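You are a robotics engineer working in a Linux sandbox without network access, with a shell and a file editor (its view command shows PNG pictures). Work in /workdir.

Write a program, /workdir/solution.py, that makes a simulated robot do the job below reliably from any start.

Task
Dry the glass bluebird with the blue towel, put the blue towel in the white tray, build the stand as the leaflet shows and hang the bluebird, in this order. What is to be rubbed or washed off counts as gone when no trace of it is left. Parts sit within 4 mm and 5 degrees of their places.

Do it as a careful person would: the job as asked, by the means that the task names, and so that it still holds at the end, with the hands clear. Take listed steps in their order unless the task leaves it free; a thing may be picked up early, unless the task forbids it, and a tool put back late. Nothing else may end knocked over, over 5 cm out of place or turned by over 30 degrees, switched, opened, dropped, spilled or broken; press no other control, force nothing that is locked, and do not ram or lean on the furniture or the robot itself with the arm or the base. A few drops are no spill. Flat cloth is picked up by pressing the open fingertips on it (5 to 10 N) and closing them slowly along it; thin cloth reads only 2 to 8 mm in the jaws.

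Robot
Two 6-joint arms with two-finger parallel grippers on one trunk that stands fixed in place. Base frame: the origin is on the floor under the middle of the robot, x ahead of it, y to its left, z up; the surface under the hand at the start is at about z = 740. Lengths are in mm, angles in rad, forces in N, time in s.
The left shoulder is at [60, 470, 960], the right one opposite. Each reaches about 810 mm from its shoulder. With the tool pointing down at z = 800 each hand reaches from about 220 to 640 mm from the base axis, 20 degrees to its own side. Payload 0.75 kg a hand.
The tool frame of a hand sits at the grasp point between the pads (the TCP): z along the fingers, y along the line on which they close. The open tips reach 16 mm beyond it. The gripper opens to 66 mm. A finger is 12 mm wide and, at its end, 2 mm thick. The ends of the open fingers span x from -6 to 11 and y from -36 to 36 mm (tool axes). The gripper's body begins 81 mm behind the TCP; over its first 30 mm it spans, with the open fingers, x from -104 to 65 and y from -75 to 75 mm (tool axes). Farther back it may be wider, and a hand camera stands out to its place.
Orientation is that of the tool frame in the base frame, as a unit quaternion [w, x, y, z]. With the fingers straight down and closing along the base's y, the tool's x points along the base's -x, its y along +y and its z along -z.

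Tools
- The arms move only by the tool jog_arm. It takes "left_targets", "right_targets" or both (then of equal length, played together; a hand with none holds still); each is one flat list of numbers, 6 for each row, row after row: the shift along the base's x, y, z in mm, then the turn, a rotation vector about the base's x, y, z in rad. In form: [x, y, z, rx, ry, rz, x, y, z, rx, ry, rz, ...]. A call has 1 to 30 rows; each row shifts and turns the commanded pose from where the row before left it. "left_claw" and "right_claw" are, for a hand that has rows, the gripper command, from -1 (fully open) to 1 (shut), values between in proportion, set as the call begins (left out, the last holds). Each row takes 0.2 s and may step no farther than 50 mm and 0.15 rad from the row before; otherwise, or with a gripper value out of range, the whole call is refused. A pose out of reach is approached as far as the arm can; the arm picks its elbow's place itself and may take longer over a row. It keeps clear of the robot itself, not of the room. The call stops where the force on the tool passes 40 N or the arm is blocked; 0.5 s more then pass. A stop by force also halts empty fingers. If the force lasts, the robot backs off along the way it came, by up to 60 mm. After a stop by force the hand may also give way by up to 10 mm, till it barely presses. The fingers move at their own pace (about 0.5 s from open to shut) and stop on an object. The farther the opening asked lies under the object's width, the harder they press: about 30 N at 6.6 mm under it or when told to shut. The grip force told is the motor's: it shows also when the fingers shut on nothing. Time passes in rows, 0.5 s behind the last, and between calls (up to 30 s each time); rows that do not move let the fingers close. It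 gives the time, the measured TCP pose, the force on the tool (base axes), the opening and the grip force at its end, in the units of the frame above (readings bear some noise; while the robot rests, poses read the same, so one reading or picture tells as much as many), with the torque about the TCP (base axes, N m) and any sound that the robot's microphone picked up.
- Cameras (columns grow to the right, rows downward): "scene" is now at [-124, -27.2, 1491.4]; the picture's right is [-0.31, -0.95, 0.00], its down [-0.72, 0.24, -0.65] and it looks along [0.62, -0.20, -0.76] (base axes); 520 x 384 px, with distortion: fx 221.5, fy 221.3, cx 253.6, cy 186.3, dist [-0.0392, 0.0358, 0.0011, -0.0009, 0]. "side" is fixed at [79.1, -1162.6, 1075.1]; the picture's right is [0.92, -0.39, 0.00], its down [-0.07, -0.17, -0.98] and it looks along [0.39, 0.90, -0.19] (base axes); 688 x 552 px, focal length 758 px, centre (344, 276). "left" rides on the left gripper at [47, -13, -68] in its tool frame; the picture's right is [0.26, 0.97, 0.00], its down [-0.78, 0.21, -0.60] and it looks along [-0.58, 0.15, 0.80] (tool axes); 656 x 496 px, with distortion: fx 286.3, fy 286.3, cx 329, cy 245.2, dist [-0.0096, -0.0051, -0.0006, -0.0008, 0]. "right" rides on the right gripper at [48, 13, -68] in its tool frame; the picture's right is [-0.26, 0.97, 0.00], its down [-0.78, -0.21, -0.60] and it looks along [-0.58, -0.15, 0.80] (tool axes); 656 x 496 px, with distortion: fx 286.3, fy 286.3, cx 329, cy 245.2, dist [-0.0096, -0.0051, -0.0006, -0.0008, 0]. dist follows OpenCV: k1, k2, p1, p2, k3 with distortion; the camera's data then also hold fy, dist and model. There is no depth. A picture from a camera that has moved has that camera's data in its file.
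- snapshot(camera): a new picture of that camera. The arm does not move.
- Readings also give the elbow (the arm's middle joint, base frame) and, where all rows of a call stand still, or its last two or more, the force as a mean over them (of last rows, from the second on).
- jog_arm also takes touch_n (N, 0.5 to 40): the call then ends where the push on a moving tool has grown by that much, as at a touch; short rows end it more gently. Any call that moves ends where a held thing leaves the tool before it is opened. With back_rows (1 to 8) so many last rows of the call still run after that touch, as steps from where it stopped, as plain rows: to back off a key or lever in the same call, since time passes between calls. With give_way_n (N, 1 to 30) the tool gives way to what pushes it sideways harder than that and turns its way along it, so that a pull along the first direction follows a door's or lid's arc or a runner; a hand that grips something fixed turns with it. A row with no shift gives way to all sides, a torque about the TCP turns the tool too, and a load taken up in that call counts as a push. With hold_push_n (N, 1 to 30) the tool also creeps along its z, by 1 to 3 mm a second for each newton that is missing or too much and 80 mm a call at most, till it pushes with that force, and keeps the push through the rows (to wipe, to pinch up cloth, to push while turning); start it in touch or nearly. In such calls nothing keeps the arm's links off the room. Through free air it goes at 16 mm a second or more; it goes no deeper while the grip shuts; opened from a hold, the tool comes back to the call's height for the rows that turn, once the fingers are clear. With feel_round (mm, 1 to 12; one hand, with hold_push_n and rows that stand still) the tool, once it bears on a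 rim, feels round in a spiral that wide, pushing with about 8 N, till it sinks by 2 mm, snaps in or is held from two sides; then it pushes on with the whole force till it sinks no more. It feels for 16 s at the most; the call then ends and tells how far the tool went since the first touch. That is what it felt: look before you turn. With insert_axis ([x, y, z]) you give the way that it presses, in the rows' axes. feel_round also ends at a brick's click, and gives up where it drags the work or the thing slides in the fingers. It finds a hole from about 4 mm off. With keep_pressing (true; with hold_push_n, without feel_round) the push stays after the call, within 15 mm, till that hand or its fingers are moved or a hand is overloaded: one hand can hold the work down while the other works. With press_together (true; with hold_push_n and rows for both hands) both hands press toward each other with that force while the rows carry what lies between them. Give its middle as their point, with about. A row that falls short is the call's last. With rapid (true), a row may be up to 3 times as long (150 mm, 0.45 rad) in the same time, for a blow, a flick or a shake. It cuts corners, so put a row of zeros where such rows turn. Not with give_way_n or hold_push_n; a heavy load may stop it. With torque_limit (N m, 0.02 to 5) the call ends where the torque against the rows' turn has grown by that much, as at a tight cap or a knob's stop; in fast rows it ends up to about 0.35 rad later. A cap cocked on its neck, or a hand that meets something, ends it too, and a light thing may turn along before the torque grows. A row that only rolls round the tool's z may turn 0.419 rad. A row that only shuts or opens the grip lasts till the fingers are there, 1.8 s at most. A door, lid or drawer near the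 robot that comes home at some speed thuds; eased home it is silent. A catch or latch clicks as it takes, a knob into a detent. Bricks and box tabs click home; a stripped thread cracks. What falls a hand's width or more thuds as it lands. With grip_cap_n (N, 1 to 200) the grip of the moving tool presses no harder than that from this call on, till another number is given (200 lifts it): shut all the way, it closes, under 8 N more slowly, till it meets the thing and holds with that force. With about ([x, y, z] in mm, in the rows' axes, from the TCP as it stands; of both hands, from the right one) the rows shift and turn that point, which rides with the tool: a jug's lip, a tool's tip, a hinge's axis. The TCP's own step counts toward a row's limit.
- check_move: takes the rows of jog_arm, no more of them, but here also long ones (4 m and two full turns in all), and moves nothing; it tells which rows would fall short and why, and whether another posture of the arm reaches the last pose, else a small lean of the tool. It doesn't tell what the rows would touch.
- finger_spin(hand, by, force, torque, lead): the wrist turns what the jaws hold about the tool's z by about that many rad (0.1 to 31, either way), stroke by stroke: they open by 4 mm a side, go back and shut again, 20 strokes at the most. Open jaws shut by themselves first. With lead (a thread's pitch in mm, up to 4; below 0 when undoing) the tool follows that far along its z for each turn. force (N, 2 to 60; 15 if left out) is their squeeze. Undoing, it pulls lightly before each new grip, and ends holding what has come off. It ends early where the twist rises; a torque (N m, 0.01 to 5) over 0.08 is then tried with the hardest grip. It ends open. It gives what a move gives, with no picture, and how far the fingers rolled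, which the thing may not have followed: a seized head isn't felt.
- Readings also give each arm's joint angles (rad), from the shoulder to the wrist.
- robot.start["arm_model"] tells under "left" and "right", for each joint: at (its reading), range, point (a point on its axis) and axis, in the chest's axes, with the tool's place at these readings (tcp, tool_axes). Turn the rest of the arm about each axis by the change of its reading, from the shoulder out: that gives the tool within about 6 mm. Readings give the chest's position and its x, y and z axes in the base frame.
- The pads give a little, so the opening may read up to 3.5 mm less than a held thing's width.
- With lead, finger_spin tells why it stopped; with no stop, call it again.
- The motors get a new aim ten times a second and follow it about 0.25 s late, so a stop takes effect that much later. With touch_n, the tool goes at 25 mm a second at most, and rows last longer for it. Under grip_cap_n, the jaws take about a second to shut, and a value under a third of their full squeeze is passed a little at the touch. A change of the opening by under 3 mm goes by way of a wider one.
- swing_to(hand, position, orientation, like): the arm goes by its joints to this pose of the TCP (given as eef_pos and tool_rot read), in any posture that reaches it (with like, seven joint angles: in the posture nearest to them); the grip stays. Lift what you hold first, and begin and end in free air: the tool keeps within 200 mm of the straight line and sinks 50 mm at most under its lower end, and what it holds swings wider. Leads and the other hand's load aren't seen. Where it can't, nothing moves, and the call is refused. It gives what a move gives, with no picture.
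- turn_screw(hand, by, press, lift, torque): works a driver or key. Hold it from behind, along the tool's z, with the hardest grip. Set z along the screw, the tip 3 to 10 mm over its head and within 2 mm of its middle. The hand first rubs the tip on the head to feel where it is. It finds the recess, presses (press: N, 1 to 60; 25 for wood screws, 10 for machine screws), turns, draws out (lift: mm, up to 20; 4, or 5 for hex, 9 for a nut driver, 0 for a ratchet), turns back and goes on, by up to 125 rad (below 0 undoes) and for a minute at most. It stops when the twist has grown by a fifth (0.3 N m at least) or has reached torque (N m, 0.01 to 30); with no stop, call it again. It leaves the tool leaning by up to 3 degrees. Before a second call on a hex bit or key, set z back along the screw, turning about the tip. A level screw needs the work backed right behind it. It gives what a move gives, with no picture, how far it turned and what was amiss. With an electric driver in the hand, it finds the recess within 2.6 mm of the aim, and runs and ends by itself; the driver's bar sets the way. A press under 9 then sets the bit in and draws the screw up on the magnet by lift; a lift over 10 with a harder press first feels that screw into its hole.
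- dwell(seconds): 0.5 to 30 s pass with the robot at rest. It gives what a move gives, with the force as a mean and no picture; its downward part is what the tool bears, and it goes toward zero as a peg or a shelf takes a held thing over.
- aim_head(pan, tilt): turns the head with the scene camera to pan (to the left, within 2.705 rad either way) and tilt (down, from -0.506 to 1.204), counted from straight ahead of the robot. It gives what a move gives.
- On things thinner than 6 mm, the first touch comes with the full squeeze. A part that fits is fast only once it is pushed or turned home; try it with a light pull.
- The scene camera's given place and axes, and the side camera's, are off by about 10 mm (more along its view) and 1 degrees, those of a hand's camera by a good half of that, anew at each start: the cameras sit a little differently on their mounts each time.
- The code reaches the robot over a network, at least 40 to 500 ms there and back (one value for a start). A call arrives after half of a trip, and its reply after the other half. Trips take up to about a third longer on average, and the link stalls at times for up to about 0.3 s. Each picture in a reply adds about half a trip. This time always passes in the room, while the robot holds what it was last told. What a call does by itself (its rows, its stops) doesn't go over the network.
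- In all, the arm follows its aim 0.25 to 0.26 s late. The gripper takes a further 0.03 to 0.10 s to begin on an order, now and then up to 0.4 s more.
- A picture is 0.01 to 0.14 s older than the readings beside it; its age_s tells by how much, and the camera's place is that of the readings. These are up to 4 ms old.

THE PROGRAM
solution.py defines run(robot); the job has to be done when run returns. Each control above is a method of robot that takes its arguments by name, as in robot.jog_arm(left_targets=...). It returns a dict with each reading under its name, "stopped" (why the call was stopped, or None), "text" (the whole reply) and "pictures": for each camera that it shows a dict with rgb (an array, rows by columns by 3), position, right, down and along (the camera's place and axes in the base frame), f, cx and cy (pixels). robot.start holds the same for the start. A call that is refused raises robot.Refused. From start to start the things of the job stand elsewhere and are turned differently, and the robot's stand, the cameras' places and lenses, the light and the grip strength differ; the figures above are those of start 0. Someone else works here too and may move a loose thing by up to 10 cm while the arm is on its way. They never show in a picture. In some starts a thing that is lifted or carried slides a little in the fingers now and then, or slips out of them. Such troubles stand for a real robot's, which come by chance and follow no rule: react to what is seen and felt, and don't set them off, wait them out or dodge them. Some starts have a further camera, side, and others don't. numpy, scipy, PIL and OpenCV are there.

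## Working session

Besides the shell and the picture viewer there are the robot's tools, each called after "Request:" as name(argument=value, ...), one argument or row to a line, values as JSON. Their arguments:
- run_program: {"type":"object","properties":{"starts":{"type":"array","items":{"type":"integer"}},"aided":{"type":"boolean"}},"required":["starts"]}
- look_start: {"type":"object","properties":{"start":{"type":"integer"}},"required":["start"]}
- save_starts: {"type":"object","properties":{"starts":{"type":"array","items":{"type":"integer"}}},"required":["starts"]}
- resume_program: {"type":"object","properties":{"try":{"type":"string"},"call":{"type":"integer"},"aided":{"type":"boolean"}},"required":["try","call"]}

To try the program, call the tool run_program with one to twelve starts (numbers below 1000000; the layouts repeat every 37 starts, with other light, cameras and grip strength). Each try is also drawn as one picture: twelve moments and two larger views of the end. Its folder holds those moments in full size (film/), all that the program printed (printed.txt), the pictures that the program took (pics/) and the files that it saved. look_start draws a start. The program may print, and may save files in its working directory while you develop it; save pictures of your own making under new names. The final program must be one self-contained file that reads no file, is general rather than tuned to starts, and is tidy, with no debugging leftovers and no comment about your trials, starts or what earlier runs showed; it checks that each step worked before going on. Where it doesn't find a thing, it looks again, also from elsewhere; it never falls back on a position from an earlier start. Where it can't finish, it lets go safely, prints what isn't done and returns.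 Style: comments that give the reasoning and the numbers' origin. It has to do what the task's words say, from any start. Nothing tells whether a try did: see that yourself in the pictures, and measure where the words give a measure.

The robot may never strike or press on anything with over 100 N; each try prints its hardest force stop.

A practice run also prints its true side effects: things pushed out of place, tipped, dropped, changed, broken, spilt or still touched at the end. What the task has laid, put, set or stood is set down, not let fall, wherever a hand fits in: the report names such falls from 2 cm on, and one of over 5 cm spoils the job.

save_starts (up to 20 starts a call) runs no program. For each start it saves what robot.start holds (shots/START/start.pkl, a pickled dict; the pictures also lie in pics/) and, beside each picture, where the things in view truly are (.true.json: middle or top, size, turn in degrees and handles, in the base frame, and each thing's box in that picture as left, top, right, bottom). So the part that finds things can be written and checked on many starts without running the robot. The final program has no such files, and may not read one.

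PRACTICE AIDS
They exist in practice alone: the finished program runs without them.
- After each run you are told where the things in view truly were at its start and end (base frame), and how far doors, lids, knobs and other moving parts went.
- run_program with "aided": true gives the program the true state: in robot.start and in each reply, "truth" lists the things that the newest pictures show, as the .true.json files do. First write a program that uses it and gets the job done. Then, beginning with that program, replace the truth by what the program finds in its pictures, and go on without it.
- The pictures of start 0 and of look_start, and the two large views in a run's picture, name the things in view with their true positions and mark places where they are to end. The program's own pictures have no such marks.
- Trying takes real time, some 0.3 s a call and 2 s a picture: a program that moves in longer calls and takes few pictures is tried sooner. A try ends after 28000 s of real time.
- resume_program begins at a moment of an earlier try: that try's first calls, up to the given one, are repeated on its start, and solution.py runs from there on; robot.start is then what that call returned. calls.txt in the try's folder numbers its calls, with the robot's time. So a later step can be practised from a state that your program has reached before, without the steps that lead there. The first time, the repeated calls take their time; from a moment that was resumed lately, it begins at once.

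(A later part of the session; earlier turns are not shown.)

Request:
run_program(
  starts=[222,223,225,226,227,234,236,239,240,242,243,246],
)

```text
start 222: the program ran to its end; ended at 796 s after 354 calls; force stops 0; side effects: none; picture: runs/021_start222/film.png
truly, at the start (base frame, mm): blue towel middle [383.0, -50.0, 748.0], its own corners [[316.0, 31.0, 746.0], [316.0, -132.0, 750.0], [455.0, -121.0, 748.0], [455.0, 21.0, 755.0]], 83% lying open; glass bluebird middle [491.0, 120.0, 787.0], turned -90.0 degrees; dish top [418.0, -261.0, 744.0], turned -90.0 degrees; slate stand base middle [585.0, -95.0, 757.0], turned -76.0 degrees; brass upright middle [595.0, -280.0, 847.0], turned -90.0 degrees; brass upright middle [595.0, -330.0, 847.0], turned -90.0 degrees; oak cross bar middle [510.0, -459.0, 748.0], turned 14.0 degrees; brass hook middle [515.0, -507.0, 747.0], turned 75.0 degrees; heart case middle [375.0, -655.0, 748.0], turned -90.0 degrees; mailer left front ear middle [344.0, -879.0, 741.0], turned to -0.0 degrees (shut 90.0, open 0.0); mailer left inner wall middle [440.0, -783.0, 741.0], turned to 0.0 degrees (shut 90.0, open 0.0); mailer left wall top middle [440.0, -823.0, 741.0], turned to 0.0 degrees (shut 90.0, open 0.0); mailer left outer wall middle [440.0, -864.0, 741.0], turned to -0.0 degrees (shut 90.0, open 0.0); wax pot middle [470.0, -655.0, 748.0], turned -90.0 degrees; mailer front wall middle [343.0, -1000.0, 741.0], turned to -0.0 degrees (shut 90.0, open 0.0); mailer left back ear middle [535.0, -879.0, 741.0], turned to 0.0 degrees (shut 90.0, open 0.0)
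truly, at the end (base frame, mm): blue towel middle [419.0, -263.0, 755.0], its own corners [[497.0, -315.0, 746.0], [457.0, -185.0, 754.0], [351.0, -200.0, 761.0], [364.0, -330.0, 767.0]], 62% lying open; glass bluebird middle [512.0, -54.0, 867.0], turned -107.0 degrees; dish top [418.0, -261.0, 744.0], turned -90.0 degrees; slate stand base middle [542.0, -65.0, 757.0], turned -107.0 degrees; brass upright middle [520.0, -137.0, 847.0], turned -151.0 degrees; brass upright middle [562.0, 7.0, 847.0], turned -76.0 degrees; oak cross bar middle [541.0, -65.0, 938.0], turned 74.0 degrees; brass hook middle [523.0, -60.0, 943.0], turned -106.0 degrees; heart case middle [375.0, -655.0, 748.0], turned -90.0 degrees; wax pot middle [470.0, -655.0, 748.0], turned -90.0 degrees; mailer left inner wall middle [440.0, -783.0, 741.0], turned to 0.0 degrees (shut 90.0, open 0.0); buffer middle [560.0, -655.0, 748.0], turned -90.0 degrees; mailer left wall top middle [440.0, -823.0, 741.0], turned to 0.0 degrees (shut 90.0, open 0.0); white tray middle [418.0, -261.0, 752.0], turned -90.0 degrees; mailer left front ear middle [344.0, -879.0, 741.0], turned to -0.0 degrees (shut 90.0, open 0.0)
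truly, parts that move: mailer left front ear turns from 90 (shut) to 0 (open) degrees: -0 at the start, -0 to -0 on the way, -0 at the end; mailer left inner wall turns from 90 (shut) to 0 (open) degrees: 0 at the start, 0 to 0 on the way, 0 at the end; mailer left wall top turns from 90 (shut) to 0 (open) degrees: 0 at the start, 0 to 0 on the way, 0 at the end; mailer left outer wall turns from 90 (shut) to 0 (open) degrees: -0 at the start, -0 to -0 on the way, -0 at the end; mailer front wall turns from 90 (shut) to 0 (open) degrees: -0 at the start, -0 to -0 on the way, -0 at the end; mailer left back ear turns from 90 (shut) to 0 (open) degrees: 0 at the start, 0 to 0 on the way, 0 at the end; light switch rocker turns from -7 (shut) to 7 (open) degrees: 7 at the start, 7 to 7 on the way, 7 at the end
Trouble: the base has been moved
clock 796.2 looks 99

start 223: the program ran to its end; ended at 668 s after 338 calls; force stops 0; side effects: none; picture: runs/021_start223/film.png
truly, at the start (base frame, mm): blue towel middle [383.0, 50.0, 748.0], its own corners [[316.0, 131.0, 746.0], [316.0, -32.0, 750.0], [455.0, -20.0, 748.0], [455.0, 121.0, 755.0]], 83% lying open; glass bluebird middle [491.0, 220.0, 787.0], turned -90.0 degrees; dish top [380.0, -245.0, 744.0], turned -89.0 degrees; slate stand base middle [584.0, 0.0, 757.0], turned 102.0 degrees; brass upright middle [595.0, -180.0, 847.0], turned -90.0 degrees; brass upright middle [595.0, -230.0, 847.0], turned -90.0 degrees; oak cross bar middle [534.0, -291.0, 748.0], turned 103.0 degrees; brass hook middle [424.0, -73.0, 746.0], turned 78.0 degrees; mailer left front ear middle [345.0, -778.0, 741.0], turned to -0.0 degrees (shut 90.0, open 0.0); mailer left inner wall middle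 [440.0, -683.0, 741.0], turned to 0.0 degrees (shut 90.0, open 0.0); mailer left wall top middle [440.0, -723.0, 741.0], turned to 0.0 degrees (shut 90.0, open 0.0); mailer left outer wall middle [440.0, -764.0, 741.0], turned to -0.0 degrees (shut 90.0, open 0.0); heart case middle [375.0, -555.0, 748.0], turned -90.0 degrees; wax pot middle [470.0, -555.0, 748.0], turned -90.0 degrees; mailer front wall middle [344.0, -900.0, 741.0], turned to -0.0 degrees (shut 90.0, open 0.0); mailer left back ear middle [535.0, -778.0, 741.0], turned to 0.0 degrees (shut 90.0, open 0.0)
truly, at the end (base frame, mm): blue towel middle [380.0, -249.0, 761.0], its own corners [[443.0, -287.0, 788.0], [436.0, -188.0, 783.0], [324.0, -189.0, 756.0], [328.0, -264.0, 806.0]], 46% lying open; glass bluebird middle [430.0, 40.0, 867.0], turned 169.0 degrees; dish top [380.0, -245.0, 744.0], turned -89.0 degrees; slate stand base middle [422.0, 8.0, 757.0], turned 170.0 degrees; brass upright middle [349.0, 21.0, 847.0], turned -54.0 degrees; brass upright middle [497.0, -3.0, 847.0], turned -68.0 degrees; oak cross bar middle [423.0, 10.0, 938.0], turned -9.0 degrees; brass hook middle [425.0, 29.0, 943.0], turned 171.0 degrees; heart case middle [375.0, -555.0, 748.0], turned -90.0 degrees; wax pot middle [470.0, -555.0, 748.0], turned -90.0 degrees; mailer left inner wall middle [440.0, -683.0, 741.0], turned to 0.0 degrees (shut 90.0, open 0.0); mailer left wall top middle [440.0, -723.0, 741.0], turned to 0.0 degrees (shut 90.0, open 0.0); mailer left front ear middle [345.0, -778.0, 741.0], turned to -0.0 degrees (shut 90.0, open 0.0); buffer middle [560.0, -555.0, 748.0], turned -90.0 degrees; mailer left outer wall middle [440.0, -764.0, 741.0], turned to -0.0 degrees (shut 90.0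, open 0.0); white tray middle [380.0, -245.0, 752.0], turned -89.0 degrees
truly, parts that move: mailer left front ear turns from 90 (shut) to 0 (open) degrees: -0 at the start, -0 to -0 on the way, -0 at the end; mailer left inner wall turns from 90 (shut) to 0 (open) degrees: 0 at the start, 0 to 0 on the way, 0 at the end; mailer left wall top turns from 90 (shut) to 0 (open) degrees: 0 at the start, 0 to 0 on the way, 0 at the end; mailer left outer wall turns from 90 (shut) to 0 (open) degrees: -0 at the start, -0 to -0 on the way, -0 at the end; mailer front wall turns from 90 (shut) to 0 (open) degrees: -0 at the start, -0 to -0 on the way, -0 at the end; mailer left back ear turns from 90 (shut) to 0 (open) degrees: 0 at the start, 0 to 0 on the way, 0 at the end
clock 667.5 looks 91

start 225: the program ran to its end; ended at 762 s after 372 calls; force stops 0; side effects: none; picture: runs/021_start225/film.png
truly, at the start (base frame, mm): blue towel middle [333.0, 50.0, 748.0], its own corners [[266.0, 131.0, 746.0], [266.0, -32.0, 750.0], [405.0, -21.0, 748.0], [405.0, 121.0, 755.0]], 83% lying open; glass bluebird middle [441.0, 220.0, 787.0], turned -90.0 degrees; dish top [357.0, -256.0, 744.0], turned -97.0 degrees; slate stand base middle [547.0, 4.0, 757.0], turned 92.0 degrees; brass upright middle [545.0, -180.0, 847.0], turned -90.0 degrees; brass upright middle [545.0, -230.0, 847.0], turned -90.0 degrees; oak cross bar middle [438.0, 10.0, 748.0], turned 100.0 degrees; brass hook middle [492.0, -168.0, 746.0], turned -94.0 degrees; mailer left outer wall middle [390.0, -764.0, 741.0], turned to -0.0 degrees (shut 90.0, open 0.0); mailer left wall top middle [390.0, -723.0, 741.0], turned to 0.0 degrees (shut 90.0, open 0.0);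 mailer left back ear middle [485.0, -779.0, 741.0], turned to 0.0 degrees (shut 90.0, open 0.0); mailer left inner wall middle [390.0, -683.0, 741.0], turned to 0.0 degrees (shut 90.0, open 0.0); mailer left front ear middle [294.0, -779.0, 741.0], turned to -0.0 degrees (shut 90.0, open 0.0); mailer middle [390.0, -900.0, 741.0], turned -90.0 degrees; mailer back wall middle [486.0, -900.0, 741.0], turned to -0.0 degrees (shut 90.0, open 0.0); mailer left lid wing middle [581.0, -785.0, 741.0], turned to 0.0 degrees (shut 90.0, open 0.0)
truly, at the end (base frame, mm): blue towel middle [353.0, -261.0, 756.0], its own corners [[274.0, -317.0, 744.0], [384.0, -329.0, 784.0], [415.0, -197.0, 771.0], [313.0, -186.0, 751.0]], 55% lying open; glass bluebird middle [426.0, -37.0, 867.0], turned 165.0 degrees; dish top [357.0, -256.0, 744.0], turned -97.0 degrees; slate stand base middle [416.0, -69.0, 757.0], turned 168.0 degrees; brass upright middle [343.0, -52.0, 847.0], turned -72.0 degrees; brass upright middle [489.0, -84.0, 847.0], turned -163.0 degrees; oak cross bar middle [417.0, -67.0, 938.0], turned 168.0 degrees; brass hook middle [421.0, -49.0, 943.0], turned 168.0 degrees; heart case middle [325.0, -555.0, 748.0], turned -90.0 degrees; wax pot middle [420.0, -555.0, 748.0], turned -90.0 degrees; mailer left inner wall middle [390.0, -683.0, 741.0], turned to 0.0 degrees (shut 90.0, open 0.0); mailer left wall top middle [390.0, -723.0, 741.0], turned to 0.0 degrees (shut 90.0, open 0.0); buffer middle [510.0, -555.0, 748.0], turned -90.0 degrees; mailer left front ear middle [294.0, -779.0, 741.0], turned to -0.0 degrees (shut 90.0, open 0.0); mailer left outer wall middle [390.0, -764.0, 741.0], turned to -0.0 degrees (shut 90.0, open 0.0); mailer left back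 ear middle [485.0, -779.0, 741.0], turned to 0.0 degrees (shut 90.0, open 0.0)
truly, parts that move: mailer left outer wall turns from 90 (shut) to 0 (open) degrees: -0 at the start, -0 to -0 on the way, -0 at the end; mailer left wall top turns from 90 (shut) to 0 (open) degrees: 0 at the start, 0 to 0 on the way, 0 at the end; mailer left back ear turns from 90 (shut) to 0 (open) degrees: 0 at the start, 0 to 0 on the way, 0 at the end; mailer left inner wall turns from 90 (shut) to 0 (open) degrees: 0 at the start, 0 to 0 on the way, 0 at the end; mailer left front ear turns from 90 (shut) to 0 (open) degrees: -0 at the start, -0 to -0 on the way, -0 at the end; mailer back wall turns from 90 (shut) to 0 (open) degrees: -0 at the start, -0 to -0 on the way, -0 at the end; mailer left lid wing turns from 90 (shut) to 0 (open) degrees: 0 at the start, 0 to 0 on the way, 0 at the end; light switch rocker turns from -7 (shut) to 7 (open) degrees: 7 at the start, 7 to 7 on the way, 7 at the end
Trouble: the base has been moved
clock 761.9 looks 101

start 226: the program ran to its end; ended at 681 s after 328 calls; force stops 0; side effects: none; picture: runs/021_start226/film.png
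truly, at the start (base frame, mm): blue towel middle [333.0, 50.0, 748.0], its own corners [[266.0, 131.0, 746.0], [266.0, -32.0, 750.0], [405.0, -21.0, 748.0], [405.0, 121.0, 755.0]], 83% lying open; glass bluebird middle [441.0, 220.0, 787.0], turned -90.0 degrees; dish top [338.0, -231.0, 744.0], turned -92.0 degrees; slate stand base middle [479.0, 20.0, 757.0], turned -89.0 degrees; brass upright middle [545.0, -180.0, 847.0], turned -90.0 degrees; brass upright middle [545.0, -230.0, 847.0], turned -90.0 degrees; oak cross bar middle [544.0, -368.0, 748.0], turned -125.0 degrees; brass hook middle [470.0, -138.0, 746.0], turned -156.0 degrees; mailer left inner wall middle [390.0, -683.0, 741.0], turned to 0.0 degrees (shut 90.0, open 0.0); mailer left wall top middle [390.0, -723.0, 741.0], turned to 0.0 degrees (shut 90.0, open 0.0); mailer left outer wall middle [390.0, -764.0, 741.0], turned to -0.0 degrees (shut 90.0, open 0.0); mailer left front ear middle [294.0, -779.0, 741.0], turned to -0.0 degrees (shut 90.0, open 0.0); heart case middle [325.0, -555.0, 748.0], turned -90.0 degrees; wax pot middle [420.0, -555.0, 748.0], turned -90.0 degrees; mailer left back ear middle [485.0, -779.0, 741.0], turned to 0.0 degrees (shut 90.0, open 0.0); buffer middle [510.0, -555.0, 748.0], turned -90.0 degrees
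truly, at the end (base frame, mm): blue towel middle [331.0, -236.0, 756.0], its own corners [[275.0, -170.0, 764.0], [267.0, -291.0, 769.0], [386.0, -308.0, 754.0], [394.0, -172.0, 757.0]], 59% lying open; glass bluebird middle [447.0, 22.0, 867.0], turned -90.0 degrees; dish top [338.0, -231.0, 744.0], turned -92.0 degrees; slate stand base middle [479.0, 20.0, 757.0], turned -89.0 degrees; brass upright middle [479.0, -55.0, 847.0], turned -166.0 degrees; brass upright middle [477.0, 95.0, 847.0], turned -135.0 degrees; oak cross bar middle [477.0, 21.0, 938.0], turned -89.0 degrees; brass hook middle [459.0, 20.0, 943.0], turned -89.0 degrees; heart case middle [325.0, -555.0, 748.0], turned -90.0 degrees; wax pot middle [420.0, -555.0, 748.0], turned -90.0 degrees; mailer left inner wall middle [390.0, -683.0, 741.0], turned to 0.0 degrees (shut 90.0, open 0.0); mailer left wall top middle [390.0, -723.0, 741.0], turned to 0.0 degrees (shut 90.0, open 0.0); buffer middle [510.0, -555.0, 748.0], turned -90.0 degrees; mailer left front ear middle [294.0, -779.0, 741.0], turned to -0.0 degrees (shut 90.0, open 0.0); mailer left outer wall middle [390.0, -764.0, 741.0], turned to -0.0 degrees (shut 90.0, open 0.0); mailer left back ear middle [485.0, -779.0, 741.0], turned to 0.0 degrees (shut 90.0, open 0.0)
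truly, parts that move: mailer left inner wall turns from 90 (shut) to 0 (open) degrees: 0 at the start, 0 to 0 on the way, 0 at the end; mailer left wall top turns from 90 (shut) to 0 (open) degrees: 0 at the start, 0 to 0 on the way, 0 at the end; mailer left outer wall turns from 90 (shut) to 0 (open) degrees: -0 at the start, -0 to -0 on the way, -0 at the end; mailer left front ear turns from 90 (shut) to 0 (open) degrees: -0 at the start, -0 to -0 on the way, -0 at the end; mailer left back ear turns from 90 (shut) to 0 (open) degrees: 0 at the start, 0 to 0 on the way, 0 at the end; mailer left lid wing turns from 90 (shut) to 0 (open) degrees: 0 at the start, 0 to 0 on the way, 0 at the end; light switch rocker turns from -7 (shut) to 7 (open) degrees: 7 at the start, 7 to 7 on the way, 7 at the end
Trouble: the bar is not where it was
clock 681.3 looks 93

start 227: the program ran to its end; ended at 736 s after 370 calls; force stops 0; side effects: none; picture: runs/021_start227/film.png
truly, at the start (base frame, mm): blue towel middle [383.0, 50.0, 748.0], its own corners [[316.0, 131.0, 746.0], [316.0, -32.0, 750.0], [455.0, -21.0, 748.0], [455.0, 121.0, 755.0]], 83% lying open; glass bluebird middle [491.0, 220.0, 787.0], turned -90.0 degrees; dish top [380.0, -206.0, 744.0], turned -93.0 degrees; slate stand base middle [528.0, 19.0, 757.0], turned -84.0 degrees; brass upright middle [595.0, -180.0, 847.0], turned -90.0 degrees; brass upright middle [595.0, -230.0, 847.0], turned -90.0 degrees; oak cross bar middle [531.0, -217.0, 748.0], turned -115.0 degrees; brass hook middle [590.0, -390.0, 746.0], turned 43.0 degrees; white tray middle [380.0, -206.0, 752.0], turned -93.0 degrees
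truly, at the end (base frame, mm): blue towel middle [386.0, -208.0, 758.0], its own corners [[434.0, -276.0, 762.0], [438.0, -138.0, 785.0], [315.0, -184.0, 744.0], [321.0, -257.0, 780.0]], 53% lying open; glass bluebird middle [430.0, 26.0, 867.0], turned -106.0 degrees; dish top [380.0, -206.0, 744.0], turned -93.0 degrees; slate stand base middle [459.0, 15.0, 757.0], turned -104.0 degrees; brass upright middle [440.0, -58.0, 847.0], turned -59.0 degrees; brass upright middle [477.0, 87.0, 847.0], turned -119.0 degrees; oak cross bar middle [459.0, 15.0, 938.0], turned -104.0 degrees; brass hook middle [441.0, 20.0, 943.0], turned -104.0 degrees; heart case middle [375.0, -555.0, 748.0], turned -90.0 degrees; wax pot middle [470.0, -555.0, 748.0], turned -90.0 degrees; mailer left inner wall middle [440.0, -683.0, 741.0], turned to 0.0 degrees (shut 90.0, open 0.0); mailer left wall top middle [440.0, -723.0, 741.0], turned to 0.0 degrees (shut 90.0, open 0.0); mailer left front ear middle [344.0, -779.0, 741.0], turned to -0.0 degrees (shut 90.0, open 0.0); mailer left outer wall middle [440.0, -764.0, 741.0], turned to -0.0 degrees (shut 90.0, open 0.0); buffer middle [560.0, -555.0, 748.0], turned -90.0 degrees
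truly, parts that move: mailer left inner wall turns from 90 (shut) to 0 (open) degrees: 0 at the start, 0 to 0 on the way, 0 at the end; mailer left wall top turns from 90 (shut) to 0 (open) degrees: 0 at the start, 0 to 0 on the way, 0 at the end; mailer left front ear turns from 90 (shut) to 0 (open) degrees: -0 at the start, -0 to -0 on the way, -0 at the end; mailer left outer wall turns from 90 (shut) to 0 (open) degrees: -0 at the start, -0 to -0 on the way, -0 at the end; mailer left back ear turns from 90 (shut) to 0 (open) degrees: 0 at the start, 0 to 0 on the way, 0 at the end
Trouble: the base is not where it was
clock 735.8 looks 101

start 234: the program ran to its end; ended at 621 s after 309 calls; force stops 0; side effects: none; picture: runs/021_start234/film.png
truly, at the start (base frame, mm): blue towel middle [333.0, 0.0, 748.0], its own corners [[266.0, 81.0, 746.0], [266.0, -82.0, 750.0], [405.0, -71.0, 748.0], [405.0, 71.0, 755.0]], 83% lying open; glass bluebird middle [441.0, 170.0, 787.0], turned -90.0 degrees; dish top [349.0, -280.0, 744.0], turned -96.0 degrees; slate stand base middle [471.0, -8.0, 757.0], turned -90.0 degrees; brass upright middle [545.0, -230.0, 847.0], turned -90.0 degrees; brass upright middle [545.0, -280.0, 847.0], turned -90.0 degrees; oak cross bar middle [571.0, -416.0, 748.0], turned 27.0 degrees; brass hook middle [483.0, -273.0, 746.0], turned -45.0 degrees; white tray middle [349.0, -280.0, 752.0], turned -96.0 degrees; bluebird stand leaflet middle [695.0, -34.0, 873.0], turned -83.0 degrees
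truly, at the end (base frame, mm): blue towel middle [341.0, -290.0, 758.0], its own corners [[372.0, -244.0, 793.0], [292.0, -225.0, 773.0], [299.0, -357.0, 780.0], [400.0, -340.0, 772.0]], 43% lying open; glass bluebird middle [439.0, -5.0, 867.0], turned -93.0 degrees; dish top [349.0, -280.0, 744.0], turned -96.0 degrees; slate stand base middle [471.0, -8.0, 757.0], turned -90.0 degrees; brass upright middle [471.0, -83.0, 847.0], turned -75.0 degrees; brass upright middle [470.0, 67.0, 847.0], turned -75.0 degrees; oak cross bar middle [469.0, -8.0, 938.0], turned 90.0 degrees; brass hook middle [451.0, -8.0, 943.0], turned -90.0 degrees; heart case middle [325.0, -605.0, 748.0], turned -90.0 degrees; wax pot middle [420.0, -605.0, 748.0], turned -90.0 degrees; mailer left inner wall middle [390.0, -733.0, 741.0], turned to 0.0 degrees (shut 90.0, open 0.0); buffer middle [510.0, -605.0, 748.0], turned -90.0 degrees; mailer left wall top middle [390.0, -773.0, 741.0], turned to 0.0 degrees (shut 90.0, open 0.0); mailer left front ear middle [294.0, -829.0, 741.0], turned to -0.0 degrees (shut 90.0, open 0.0); mailer left outer wall middle [390.0, -814.0, 741.0], turned to -0.0 degrees (shut 90.0, open 0.0); white tray middle [349.0, -280.0, 752.0], turned -96.0 degrees
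truly, parts that move: mailer left inner wall turns from 90 (shut) to 0 (open) degrees: 0 at the start, 0 to 0 on the way, 0 at the end; mailer left wall top turns from 90 (shut) to 0 (open) degrees: 0 at the start, 0 to 0 on the way, 0 at the end; mailer left outer wall turns from 90 (shut) to 0 (open) degrees: -0 at the start, -0 to -0 on the way, -0 at the end; mailer left front ear turns from 90 (shut) to 0 (open) degrees: -0 at the start, -0 to -0 on the way, -0 at the end; light switch rocker turns from -7 (shut) to 7 (open) degrees: 7 at the start, 7 to 7 on the way, 7 at the end; mailer left lid wing turns from 90 (shut) to 0 (open) degrees: 0 at the start, 0 to 0 on the way, 0 at the end; mailer left back ear turns from 90 (shut) to 0 (open) degrees: 0 at the start, 0 to 0 on the way, 0 at the end
clock 620.6 looks 88

start 236: the program ran to its end; ended at 722 s after 356 calls; force stops 0; side effects: none; picture: runs/021_start236/film.png
truly, at the start (base frame, mm): blue towel middle [333.0, -50.0, 748.0], its own corners [[266.0, 31.0, 746.0], [266.0, -132.0, 750.0], [405.0, -121.0, 748.0], [405.0, 21.0, 755.0]], 83% lying open; glass bluebird middle [441.0, 120.0, 787.0], turned -90.0 degrees; dish top [345.0, -330.0, 744.0], turned -93.0 degrees; slate stand base middle [528.0, -53.0, 757.0], turned -68.0 degrees; brass upright middle [545.0, -280.0, 847.0], turned -90.0 degrees; brass upright middle [545.0, -330.0, 847.0], turned -90.0 degrees; oak cross bar middle [496.0, -368.0, 748.0], turned -90.0 degrees; brass hook middle [550.0, -242.0, 746.0], turned -98.0 degrees; heart case middle [325.0, -655.0, 748.0], turned -90.0 degrees; mailer left inner wall middle [390.0, -783.0, 741.0], turned to 0.0 degrees (shut 90.0, open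 0.0); mailer left wall top middle [390.0, -823.0, 741.0], turned to 0.0 degrees (shut 90.0, open 0.0); mailer left front ear middle [294.0, -879.0, 741.0], turned to -0.0 degrees (shut 90.0, open 0.0); mailer left outer wall middle [390.0, -864.0, 741.0], turned to -0.0 degrees (shut 90.0, open 0.0); wax pot middle [420.0, -655.0, 748.0], turned -90.0 degrees; mailer left back ear middle [485.0, -879.0, 741.0], turned to 0.0 degrees (shut 90.0, open 0.0); buffer middle [510.0, -655.0, 748.0], turned -90.0 degrees
truly, at the end (base frame, mm): blue towel middle [349.0, -335.0, 759.0], its own corners [[344.0, -414.0, 759.0], [413.0, -283.0, 764.0], [293.0, -279.0, 774.0], [294.0, -352.0, 769.0]], 47% lying open; glass bluebird middle [372.0, -87.0, 867.0], turned -127.0 degrees; dish top [345.0, -330.0, 744.0], turned -93.0 degrees; slate stand base middle [397.0, -108.0, 757.0], turned -123.0 degrees; brass upright middle [356.0, -170.0, 847.0], turned -32.0 degrees; brass upright middle [438.0, -45.0, 847.0], turned -63.0 degrees; oak cross bar middle [396.0, -107.0, 938.0], turned -123.0 degrees; brass hook middle [381.0, -96.0, 943.0], turned -123.0 degrees; heart case middle [325.0, -655.0, 748.0], turned -90.0 degrees; wax pot middle [420.0, -655.0, 748.0], turned -90.0 degrees; white tray middle [345.0, -330.0, 752.0], turned -93.0 degrees; buffer middle [510.0, -655.0, 748.0], turned -90.0 degrees; mailer left inner wall middle [390.0, -783.0, 741.0], turned to 0.0 degrees (shut 90.0, open 0.0); mailer left wall top middle [390.0, -823.0, 741.0], turned to 0.0 degrees (shut 90.0, open 0.0); mailer left front ear middle [294.0, -879.0, 741.0], turned to -0.0 degrees (shut 90.0, open 0.0); mailer left outer wall middle [390.0, -864.0, 741.0], turned to -0.0 degrees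 (shut 90.0, open 0.0)
truly, parts that move: mailer left inner wall turns from 90 (shut) to 0 (open) degrees: 0 at the start, 0 to 0 on the way, 0 at the end; mailer left wall top turns from 90 (shut) to 0 (open) degrees: 0 at the start, 0 to 0 on the way, 0 at the end; mailer left front ear turns from 90 (shut) to 0 (open) degrees: -0 at the start, -0 to -0 on the way, -0 at the end; mailer left outer wall turns from 90 (shut) to 0 (open) degrees: -0 at the start, -0 to -0 on the way, -0 at the end; mailer left back ear turns from 90 (shut) to 0 (open) degrees: 0 at the start, 0 to 0 on the way, 0 at the end; light switch rocker turns from -7 (shut) to 7 (open) degrees: 7 at the start, 7 to 7 on the way, 7 at the end
Trouble: the left arm was stopped: stopped in row 1 (left hand): the held thing left the tool; the commanded pose is now the measured one
clock 722.0 looks 98

start 239: the program ran to its end; ended at 862 s after 375 calls; force stops 6, the hardest at 43 N; side effects: none; picture: runs/021_start239/film.png
truly, at the start (base frame, mm): blue towel middle [333.0, -50.0, 748.0], its own corners [[266.0, 31.0, 746.0], [266.0, -132.0, 750.0], [405.0, -121.0, 748.0], [405.0, 21.0, 755.0]], 83% lying open; glass bluebird middle [441.0, 120.0, 787.0], turned -90.0 degrees; dish top [340.0, -359.0, 744.0], turned -85.0 degrees; slate stand base middle [496.0, -60.0, 757.0], turned 105.0 degrees; brass upright middle [545.0, -280.0, 847.0], turned -90.0 degrees; brass upright middle [545.0, -330.0, 847.0], turned -90.0 degrees; oak cross bar middle [491.0, -383.0, 748.0], turned -85.0 degrees; brass hook middle [538.0, -506.0, 746.0], turned -23.0 degrees; mailer left front ear middle [294.0, -879.0, 741.0], turned to -0.0 degrees (shut 90.0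, open 0.0); heart case middle [325.0, -655.0, 748.0], turned -90.0 degrees; mailer left inner wall middle [390.0, -783.0, 741.0], turned to 0.0 degrees (shut 90.0, open 0.0); mailer left wall top middle [390.0, -823.0, 741.0], turned to 0.0 degrees (shut 90.0, open 0.0); mailer left outer wall middle [390.0, -864.0, 741.0], turned to -0.0 degrees (shut 90.0, open 0.0); wax pot middle [420.0, -655.0, 748.0], turned -90.0 degrees; mailer front wall middle [293.0, -1000.0, 741.0], turned to -0.0 degrees (shut 90.0, open 0.0); mailer left back ear middle [485.0, -879.0, 741.0], turned to 0.0 degrees (shut 90.0, open 0.0)
truly, at the end (base frame, mm): blue towel middle [345.0, -375.0, 756.0], its own corners [[280.0, -314.0, 755.0], [293.0, -440.0, 753.0], [417.0, -426.0, 744.0], [410.0, -329.0, 765.0]], 53% lying open; glass bluebird middle [441.0, 120.0, 787.0], turned -90.0 degrees; dish top [340.0, -359.0, 744.0], turned -85.0 degrees; slate stand base middle [397.0, -106.0, 757.0], turned 166.0 degrees; brass upright middle [543.0, -275.0, 847.0], turned -34.0 degrees; brass upright middle [470.0, -125.0, 847.0], turned -148.0 degrees; oak cross bar middle [491.0, -383.0, 748.0], turned -85.0 degrees; brass hook middle [538.0, -506.0, 746.0], turned -23.0 degrees; heart case middle [325.0, -655.0, 748.0], turned -90.0 degrees; wax pot middle [420.0, -655.0, 748.0], turned -90.0 degrees; white tray middle [340.0, -359.0, 752.0], turned -85.0 degrees; buffer middle [510.0, -655.0, 748.0], turned -90.0 degrees; mailer left inner wall middle [390.0, -783.0, 741.0], turned to 0.0 degrees (shut 90.0, open 0.0); mailer left wall top middle [390.0, -823.0, 741.0], turned to 0.0 degrees (shut 90.0, open 0.0); mailer left front ear middle [294.0, -879.0, 741.0], turned to -0.0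 degrees (shut 90.0, open 0.0); mailer left outer wall middle [390.0, -864.0, 741.0], turned to -0.0 degrees (shut 90.0, open 0.0)
truly, parts that move: mailer left front ear turns from 90 (shut) to 0 (open) degrees: -0 at the start, -0 to -0 on the way, -0 at the end; mailer left inner wall turns from 90 (shut) to 0 (open) degrees: 0 at the start, 0 to 0 on the way, 0 at the end; mailer left wall top turns from 90 (shut) to 0 (open) degrees: 0 at the start, 0 to 0 on the way, 0 at the end; mailer left outer wall turns from 90 (shut) to 0 (open) degrees: -0 at the start, -0 to -0 on the way, -0 at the end; mailer front wall turns from 90 (shut) to 0 (open) degrees: -0 at the start, -0 to -0 on the way, -0 at the end; mailer left back ear turns from 90 (shut) to 0 (open) degrees: 0 at the start, 0 to 0 on the way, 0 at the end; light switch rocker turns from -7 (shut) to 7 (open) degrees: 7 at the start, 7 to 7 on the way, 7 at the end; mailer left lid wing turns from 90 (shut) to 0 (open) degrees: 0 at the start, 0 to 0 on the way, 0 at the end
Trouble: the right arm was stopped: stopped in row 7 (right hand): the force on the tool passed its limit at 40 N (the readings are from after the stop); the commanded pose is now the measured one
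Trouble: the right arm was stopped: stopped in row 6 (right hand): the force on the tool passed its limit at 40 N (the readings are from after the stop); the commanded pose is now the measured one
Trouble: the right arm was stopped: stopped in row 6 (right hand): the force on the tool passed its limit at 40 N (the readings are from after the stop); the commanded pose is now the measured one
Trouble: the right arm was stopped: stopped in row 15 (right hand): the arm was blocked; the commanded pose is now the measured one
Trouble: the second upright slipped out of the right hand
Trouble: the second upright was not found
Trouble: the right arm was stopped: stopped in row 4 (right hand): the arm was blocked (hand on something outside); the commanded pose is now the measured one
Trouble: the right arm was stopped: stopped in row 10 (right hand): the force on the tool passed its limit at 40 N (the readings are from after the stop); the commanded pose is now the measured one
Trouble: the second upright was not found
Trouble: the second upright was not found
Trouble: the right arm was stopped: stopped in row 26 (right hand): the force on the tool passed its limit at 43 N (the readings are from after the stop); the commanded pose is now the measured one
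Trouble: the right arm was stopped: stopped in row 12 (right hand): the arm was blocked (hand on something outside); the commanded pose is now the measured one
Not done: fit the second upright; fit the bar; fit the hook; hang the bluebird.
clock 861.7 looks 103

start 240: the program ran to its end; ended at 741 s after 342 calls; force stops 0; side effects: none; picture: runs/021_start240/film.png
truly, at the start (base frame, mm): blue towel middle [383.0, 50.0, 748.0], its own corners [[316.0, 131.0, 746.0], [316.0, -32.0, 750.0], [455.0, -21.0, 748.0], [455.0, 121.0, 755.0]], 83% lying open; glass bluebird middle [491.0, 220.0, 787.0], turned -90.0 degrees; dish top [378.0, -208.0, 744.0], turned -83.0 degrees; slate stand base middle [558.0, 58.0, 757.0], turned -109.0 degrees; brass upright middle [595.0, -180.0, 847.0], turned -90.0 degrees; brass upright middle [595.0, -230.0, 847.0], turned -90.0 degrees; oak cross bar middle [525.0, -214.0, 748.0], turned -75.0 degrees; brass hook middle [510.0, -250.0, 747.0], turned 15.0 degrees; mailer left front ear middle [344.0, -779.0, 741.0], turned to -0.0 degrees (shut 90.0, open 0.0); mailer left inner wall middle [440.0, -683.0, 741.0], turned to 0.0 degrees (shut 90.0, open 0.0); mailer left wall top middle [440.0, -723.0, 741.0], turned to 0.0 degrees (shut 90.0, open 0.0); mailer left outer wall middle [440.0, -764.0, 741.0], turned to -0.0 degrees (shut 90.0, open 0.0); heart case middle [375.0, -555.0, 748.0], turned -90.0 degrees; wax pot middle [470.0, -555.0, 748.0], turned -90.0 degrees; mailer front wall middle [343.0, -900.0, 741.0], turned to -0.0 degrees (shut 90.0, open 0.0); mailer left back ear middle [535.0, -779.0, 741.0], turned to 0.0 degrees (shut 90.0, open 0.0)
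truly, at the end (base frame, mm): blue towel middle [373.0, -215.0, 758.0], its own corners [[311.0, -281.0, 758.0], [441.0, -266.0, 758.0], [448.0, -165.0, 767.0], [310.0, -152.0, 770.0]], 51% lying open; glass bluebird middle [428.0, 52.0, 867.0], turned -170.0 degrees; dish top [378.0, -208.0, 744.0], turned -83.0 degrees; slate stand base middle [432.0, 20.0, 757.0], turned -167.0 degrees; brass upright middle [359.0, 3.0, 847.0], turned -46.0 degrees; brass upright middle [505.0, 37.0, 847.0], turned -73.0 degrees; oak cross bar middle [432.0, 21.0, 938.0], turned 13.0 degrees; brass hook middle [428.0, 39.0, 943.0], turned -167.0 degrees; heart case middle [375.0, -555.0, 748.0], turned -90.0 degrees; wax pot middle [470.0, -555.0, 748.0], turned -90.0 degrees; mailer left inner wall middle [440.0, -683.0, 741.0], turned to 0.0 degrees (shut 90.0, open 0.0); mailer left wall top middle [440.0, -723.0, 741.0], turned to 0.0 degrees (shut 90.0, open 0.0); mailer left front ear middle [344.0, -779.0, 741.0], turned to -0.0 degrees (shut 90.0, open 0.0); mailer left outer wall middle [440.0, -764.0, 741.0], turned to -0.0 degrees (shut 90.0, open 0.0); buffer middle [560.0, -555.0, 748.0], turned -90.0 degrees
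truly, parts that move: mailer left front ear turns from 90 (shut) to 0 (open) degrees: -0 at the start, -0 to -0 on the way, -0 at the end; mailer left inner wall turns from 90 (shut) to 0 (open) degrees: 0 at the start, 0 to 0 on the way, 0 at the end; mailer left wall top turns from 90 (shut) to 0 (open) degrees: 0 at the start, 0 to 0 on the way, 0 at the end; mailer left outer wall turns from 90 (shut) to 0 (open) degrees: -0 at the start, -0 to -0 on the way, -0 at the end; mailer front wall turns from 90 (shut) to 0 (open) degrees: -0 at the start, -0 to -0 on the way, -0 at the end; mailer left back ear turns from 90 (shut) to 0 (open) degrees: 0 at the start, 0 to 0 on the way, 0 at the end; light switch rocker turns from -7 (shut) to 7 (open) degrees: 7 at the start, 7 to 7 on the way, 7 at the end
clock 740.6 looks 94

start 242: the program ran to its end; ended at 888 s after 372 calls; force stops 0; side effects: none; picture: runs/021_start242/film.png
truly, at the start (base frame, mm): blue towel middle [333.0, 0.0, 748.0], its own corners [[266.0, 81.0, 746.0], [266.0, -82.0, 750.0], [405.0, -71.0, 748.0], [405.0, 71.0, 755.0]], 83% lying open; glass bluebird middle [441.0, 170.0, 787.0], turned -90.0 degrees; dish top [344.0, -299.0, 744.0], turned -86.0 degrees; slate stand base middle [538.0, -10.0, 757.0], turned 83.0 degrees; brass upright middle [545.0, -230.0, 847.0], turned -90.0 degrees; brass upright middle [545.0, -280.0, 847.0], turned -90.0 degrees; oak cross bar middle [490.0, -371.0, 748.0], turned -91.0 degrees; brass hook middle [478.0, -306.0, 755.0], turned 61.0 degrees; mailer left inner wall middle [390.0, -733.0, 741.0], turned to 0.0 degrees (shut 90.0, open 0.0); mailer left front ear middle [294.0, -829.0, 741.0], turned to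 -0.0 degrees (shut 90.0, open 0.0); mailer left wall top middle [390.0, -773.0, 741.0], turned to 0.0 degrees (shut 90.0, open 0.0); mailer left outer wall middle [390.0, -814.0, 741.0], turned to -0.0 degrees (shut 90.0, open 0.0); heart case middle [325.0, -605.0, 748.0], turned -90.0 degrees; wax pot middle [420.0, -605.0, 748.0], turned -90.0 degrees; mailer left back ear middle [485.0, -829.0, 741.0], turned to 0.0 degrees (shut 90.0, open 0.0); mailer front wall middle [293.0, -950.0, 741.0], turned to -0.0 degrees (shut 90.0, open 0.0)
truly, at the end (base frame, mm): blue towel middle [346.0, -319.0, 758.0], its own corners [[301.0, -379.0, 788.0], [384.0, -386.0, 774.0], [387.0, -253.0, 771.0], [313.0, -249.0, 765.0]], 42% lying open; glass bluebird middle [415.0, -42.0, 867.0], turned 168.0 degrees; dish top [344.0, -299.0, 744.0], turned -86.0 degrees; slate stand base middle [406.0, -75.0, 757.0], turned 170.0 degrees; brass upright middle [332.0, -61.0, 847.0], turned -54.0 degrees; brass upright middle [480.0, -87.0, 847.0], turned -144.0 degrees; oak cross bar middle [406.0, -73.0, 938.0], turned 170.0 degrees; brass hook middle [409.0, -55.0, 943.0], turned 170.0 degrees; heart case middle [325.0, -605.0, 748.0], turned -90.0 degrees; wax pot middle [420.0, -605.0, 748.0], turned -90.0 degrees; mailer left inner wall middle [390.0, -733.0, 741.0], turned to 0.0 degrees (shut 90.0, open 0.0); buffer middle [510.0, -605.0, 748.0], turned -90.0 degrees; mailer left wall top middle [390.0, -773.0, 741.0], turned to 0.0 degrees (shut 90.0, open 0.0); mailer left front ear middle [294.0, -829.0, 741.0], turned to -0.0 degrees (shut 90.0, open 0.0); white tray middle [344.0, -299.0, 752.0], turned -86.0 degrees; mailer left outer wall middle [390.0, -814.0,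 741.0], turned to -0.0 degrees (shut 90.0, open 0.0)
truly, parts that move: mailer left inner wall turns from 90 (shut) to 0 (open) degrees: 0 at the start, 0 to 0 on the way, 0 at the end; mailer left front ear turns from 90 (shut) to 0 (open) degrees: -0 at the start, -0 to -0 on the way, -0 at the end; mailer left wall top turns from 90 (shut) to 0 (open) degrees: 0 at the start, 0 to 0 on the way, 0 at the end; mailer left outer wall turns from 90 (shut) to 0 (open) degrees: -0 at the start, -0 to -0 on the way, -0 at the end; mailer left back ear turns from 90 (shut) to 0 (open) degrees: 0 at the start, 0 to 0 on the way, 0 at the end; mailer front wall turns from 90 (shut) to 0 (open) degrees: -0 at the start, -0 to -0 on the way, -0 at the end; light switch rocker turns from -7 (shut) to 7 (open) degrees: 7 at the start, 7 to 7 on the way, 7 at the end
clock 888.1 looks 103

start 243: the program ran to its end; ended at 764 s after 369 calls; force stops 0; side effects: none; picture: runs/021_start243/film.png
truly, at the start (base frame, mm): blue towel middle [333.0, 0.0, 748.0], its own corners [[266.0, 81.0, 746.0], [266.0, -82.0, 750.0], [405.0, -71.0, 748.0], [405.0, 71.0, 755.0]], 83% lying open; glass bluebird middle [441.0, 170.0, 787.0], turned -90.0 degrees; dish top [369.0, -248.0, 744.0], turned 177.0 degrees; slate stand base middle [537.0, -38.0, 757.0], turned -93.0 degrees; brass upright middle [545.0, -230.0, 847.0], turned -90.0 degrees; brass upright middle [545.0, -280.0, 847.0], turned -90.0 degrees; oak cross bar middle [624.0, -388.0, 748.0], turned 176.0 degrees; brass hook middle [389.0, -105.0, 746.0], turned 136.0 degrees; mailer left inner wall middle [390.0, -733.0, 741.0], turned to 0.0 degrees (shut 90.0, open 0.0); mailer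 left wall top middle [390.0, -773.0, 741.0], turned to 0.0 degrees (shut 90.0, open 0.0); heart case middle [325.0, -605.0, 748.0], turned -90.0 degrees; mailer left front ear middle [294.0, -829.0, 741.0], turned to -0.0 degrees (shut 90.0, open 0.0); mailer left outer wall middle [390.0, -814.0, 741.0], turned to -0.0 degrees (shut 90.0, open 0.0); wax pot middle [420.0, -605.0, 748.0], turned -90.0 degrees; mailer left back ear middle [485.0, -829.0, 741.0], turned to 0.0 degrees (shut 90.0, open 0.0); buffer middle [510.0, -605.0, 748.0], turned -90.0 degrees
truly, at the end (base frame, mm): blue towel middle [371.0, -252.0, 756.0], its own corners [[308.0, -311.0, 773.0], [430.0, -307.0, 762.0], [441.0, -214.0, 764.0], [305.0, -192.0, 760.0]], 56% lying open; glass bluebird middle [478.0, -33.0, 867.0], turned -109.0 degrees; dish top [369.0, -248.0, 744.0], turned 177.0 degrees; slate stand base middle [509.0, -46.0, 757.0], turned -107.0 degrees; brass upright middle [486.0, -117.0, 847.0], turned -79.0 degrees; brass upright middle [530.0, 26.0, 847.0], turned -77.0 degrees; oak cross bar middle [507.0, -45.0, 938.0], turned -107.0 degrees; brass hook middle [489.0, -40.0, 943.0], turned -107.0 degrees; heart case middle [325.0, -605.0, 748.0], turned -90.0 degrees; wax pot middle [420.0, -605.0, 748.0], turned -90.0 degrees; mailer left inner wall middle [390.0, -733.0, 741.0], turned to 0.0 degrees (shut 90.0, open 0.0); buffer middle [510.0, -605.0, 748.0], turned -90.0 degrees; mailer left wall top middle [390.0, -773.0, 741.0], turned to 0.0 degrees (shut 90.0, open 0.0); mailer left front ear middle [294.0, -829.0, 741.0], turned to -0.0 degrees (shut 90.0, open 0.0); mailer left outer wall middle [390.0, -814.0, 741.0], turned to -0.0 degrees (shut 90.0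, open 0.0); white tray middle [369.0, -248.0, 752.0], turned 177.0 degrees
truly, parts that move: mailer left inner wall turns from 90 (shut) to 0 (open) degrees: 0 at the start, 0 to 0 on the way, 0 at the end; mailer left wall top turns from 90 (shut) to 0 (open) degrees: 0 at the start, 0 to 0 on the way, 0 at the end; mailer left front ear turns from 90 (shut) to 0 (open) degrees: -0 at the start, -0 to -0 on the way, -0 at the end; mailer left outer wall turns from 90 (shut) to 0 (open) degrees: -0 at the start, -0 to -0 on the way, -0 at the end; mailer left back ear turns from 90 (shut) to 0 (open) degrees: 0 at the start, 0 to 0 on the way, 0 at the end; mailer left lid wing turns from 90 (shut) to 0 (open) degrees: 0 at the start, 0 to 0 on the way, 0 at the end; light switch rocker turns from -7 (shut) to 7 (open) degrees: 7 at the start, 7 to 7 on the way, 7 at the end
Trouble: the jaws read 0.1 mm on the hook
Trouble: the right arm was stopped: out of reach
clock 763.5 looks 99

start 246: the program ran to its end; ended at 756 s after 345 calls; force stops 0; side effects: none; picture: runs/021_start246/film.png
truly, at the start (base frame, mm): blue towel middle [333.0, 0.0, 748.0], its own corners [[266.0, 81.0, 746.0], [266.0, -82.0, 750.0], [405.0, -71.0, 748.0], [405.0, 71.0, 755.0]], 83% lying open; glass bluebird middle [441.0, 170.0, 787.0], turned -90.0 degrees; dish top [383.0, -294.0, 744.0], turned -107.0 degrees; slate stand base middle [511.0, -16.0, 757.0], turned -131.0 degrees; brass upright middle [545.0, -230.0, 847.0], turned -90.0 degrees; brass upright middle [545.0, -280.0, 847.0], turned -90.0 degrees; oak cross bar middle [619.0, -397.0, 748.0], turned 93.0 degrees; brass hook middle [642.0, -355.0, 754.0], turned -72.0 degrees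; mailer left inner wall middle [390.0, -733.0, 741.0], turned to 0.0 degrees (shut 90.0, open 0.0); mailer left wall top middle [390.0, -773.0, 741.0], turned to 0.0 degrees (shut 90.0, open 0.0); mailer left front ear middle [294.0, -829.0, 741.0], turned to -0.0 degrees (shut 90.0, open 0.0); mailer left outer wall middle [390.0, -814.0, 741.0], turned to -0.0 degrees (shut 90.0, open 0.0); heart case middle [325.0, -605.0, 748.0], turned -90.0 degrees; wax pot middle [420.0, -605.0, 748.0], turned -90.0 degrees; mailer left back ear middle [485.0, -829.0, 741.0], turned to 0.0 degrees (shut 90.0, open 0.0); mailer front wall middle [293.0, -950.0, 741.0], turned to -0.0 degrees (shut 90.0, open 0.0)
truly, at the end (base frame, mm): blue towel middle [385.0, -298.0, 756.0], its own corners [[422.0, -375.0, 752.0], [466.0, -261.0, 757.0], [337.0, -222.0, 760.0], [310.0, -331.0, 762.0]], 58% lying open; glass bluebird middle [372.0, -17.0, 867.0], turned -125.0 degrees; dish top [383.0, -294.0, 744.0], turned -107.0 degrees; slate stand base middle [380.0, -51.0, 757.0], turned -161.0 degrees; brass upright middle [309.0, -75.0, 847.0], turned 33.0 degrees; brass upright middle [450.0, -25.0, 847.0], turned -70.0 degrees; oak cross bar middle [380.0, -49.0, 938.0], turned 20.0 degrees; brass hook middle [374.0, -31.0, 943.0], turned -160.0 degrees; heart case middle [325.0, -605.0, 748.0], turned -90.0 degrees; wax pot middle [420.0, -605.0, 748.0], turned -90.0 degrees; mailer left inner wall middle [390.0, -733.0, 741.0], turned to 0.0 degrees (shut 90.0, open 0.0); buffer middle [510.0, -605.0, 748.0], turned -90.0 degrees; mailer left wall top middle [390.0, -773.0, 741.0], turned to 0.0 degrees (shut 90.0, open 0.0); mailer left front ear middle [294.0, -829.0,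 741.0], turned to -0.0 degrees (shut 90.0, open 0.0); mailer left outer wall middle [390.0, -814.0, 741.0], turned to -0.0 degrees (shut 90.0, open 0.0); white tray middle [383.0, -294.0, 752.0], turned -107.0 degrees
truly, parts that move: mailer left inner wall turns from 90 (shut) to 0 (open) degrees: 0 at the start, 0 to 0 on the way, 0 at the end; mailer left wall top turns from 90 (shut) to 0 (open) degrees: 0 at the start, 0 to 0 on the way, 0 at the end; mailer left front ear turns from 90 (shut) to 0 (open) degrees: -0 at the start, -0 to -0 on the way, -0 at the end; mailer left outer wall turns from 90 (shut) to 0 (open) degrees: -0 at the start, -0 to -0 on the way, -0 at the end; mailer left back ear turns from 90 (shut) to 0 (open) degrees: 0 at the start, 0 to 0 on the way, 0 at the end; mailer front wall turns from 90 (shut) to 0 (open) degrees: -0 at the start, -0 to -0 on the way, -0 at the end; mailer left lid wing turns from 90 (shut) to 0 (open) degrees: 0 at the start, 0 to 0 on the way, 0 at the end
clock 756.4 looks 95
```

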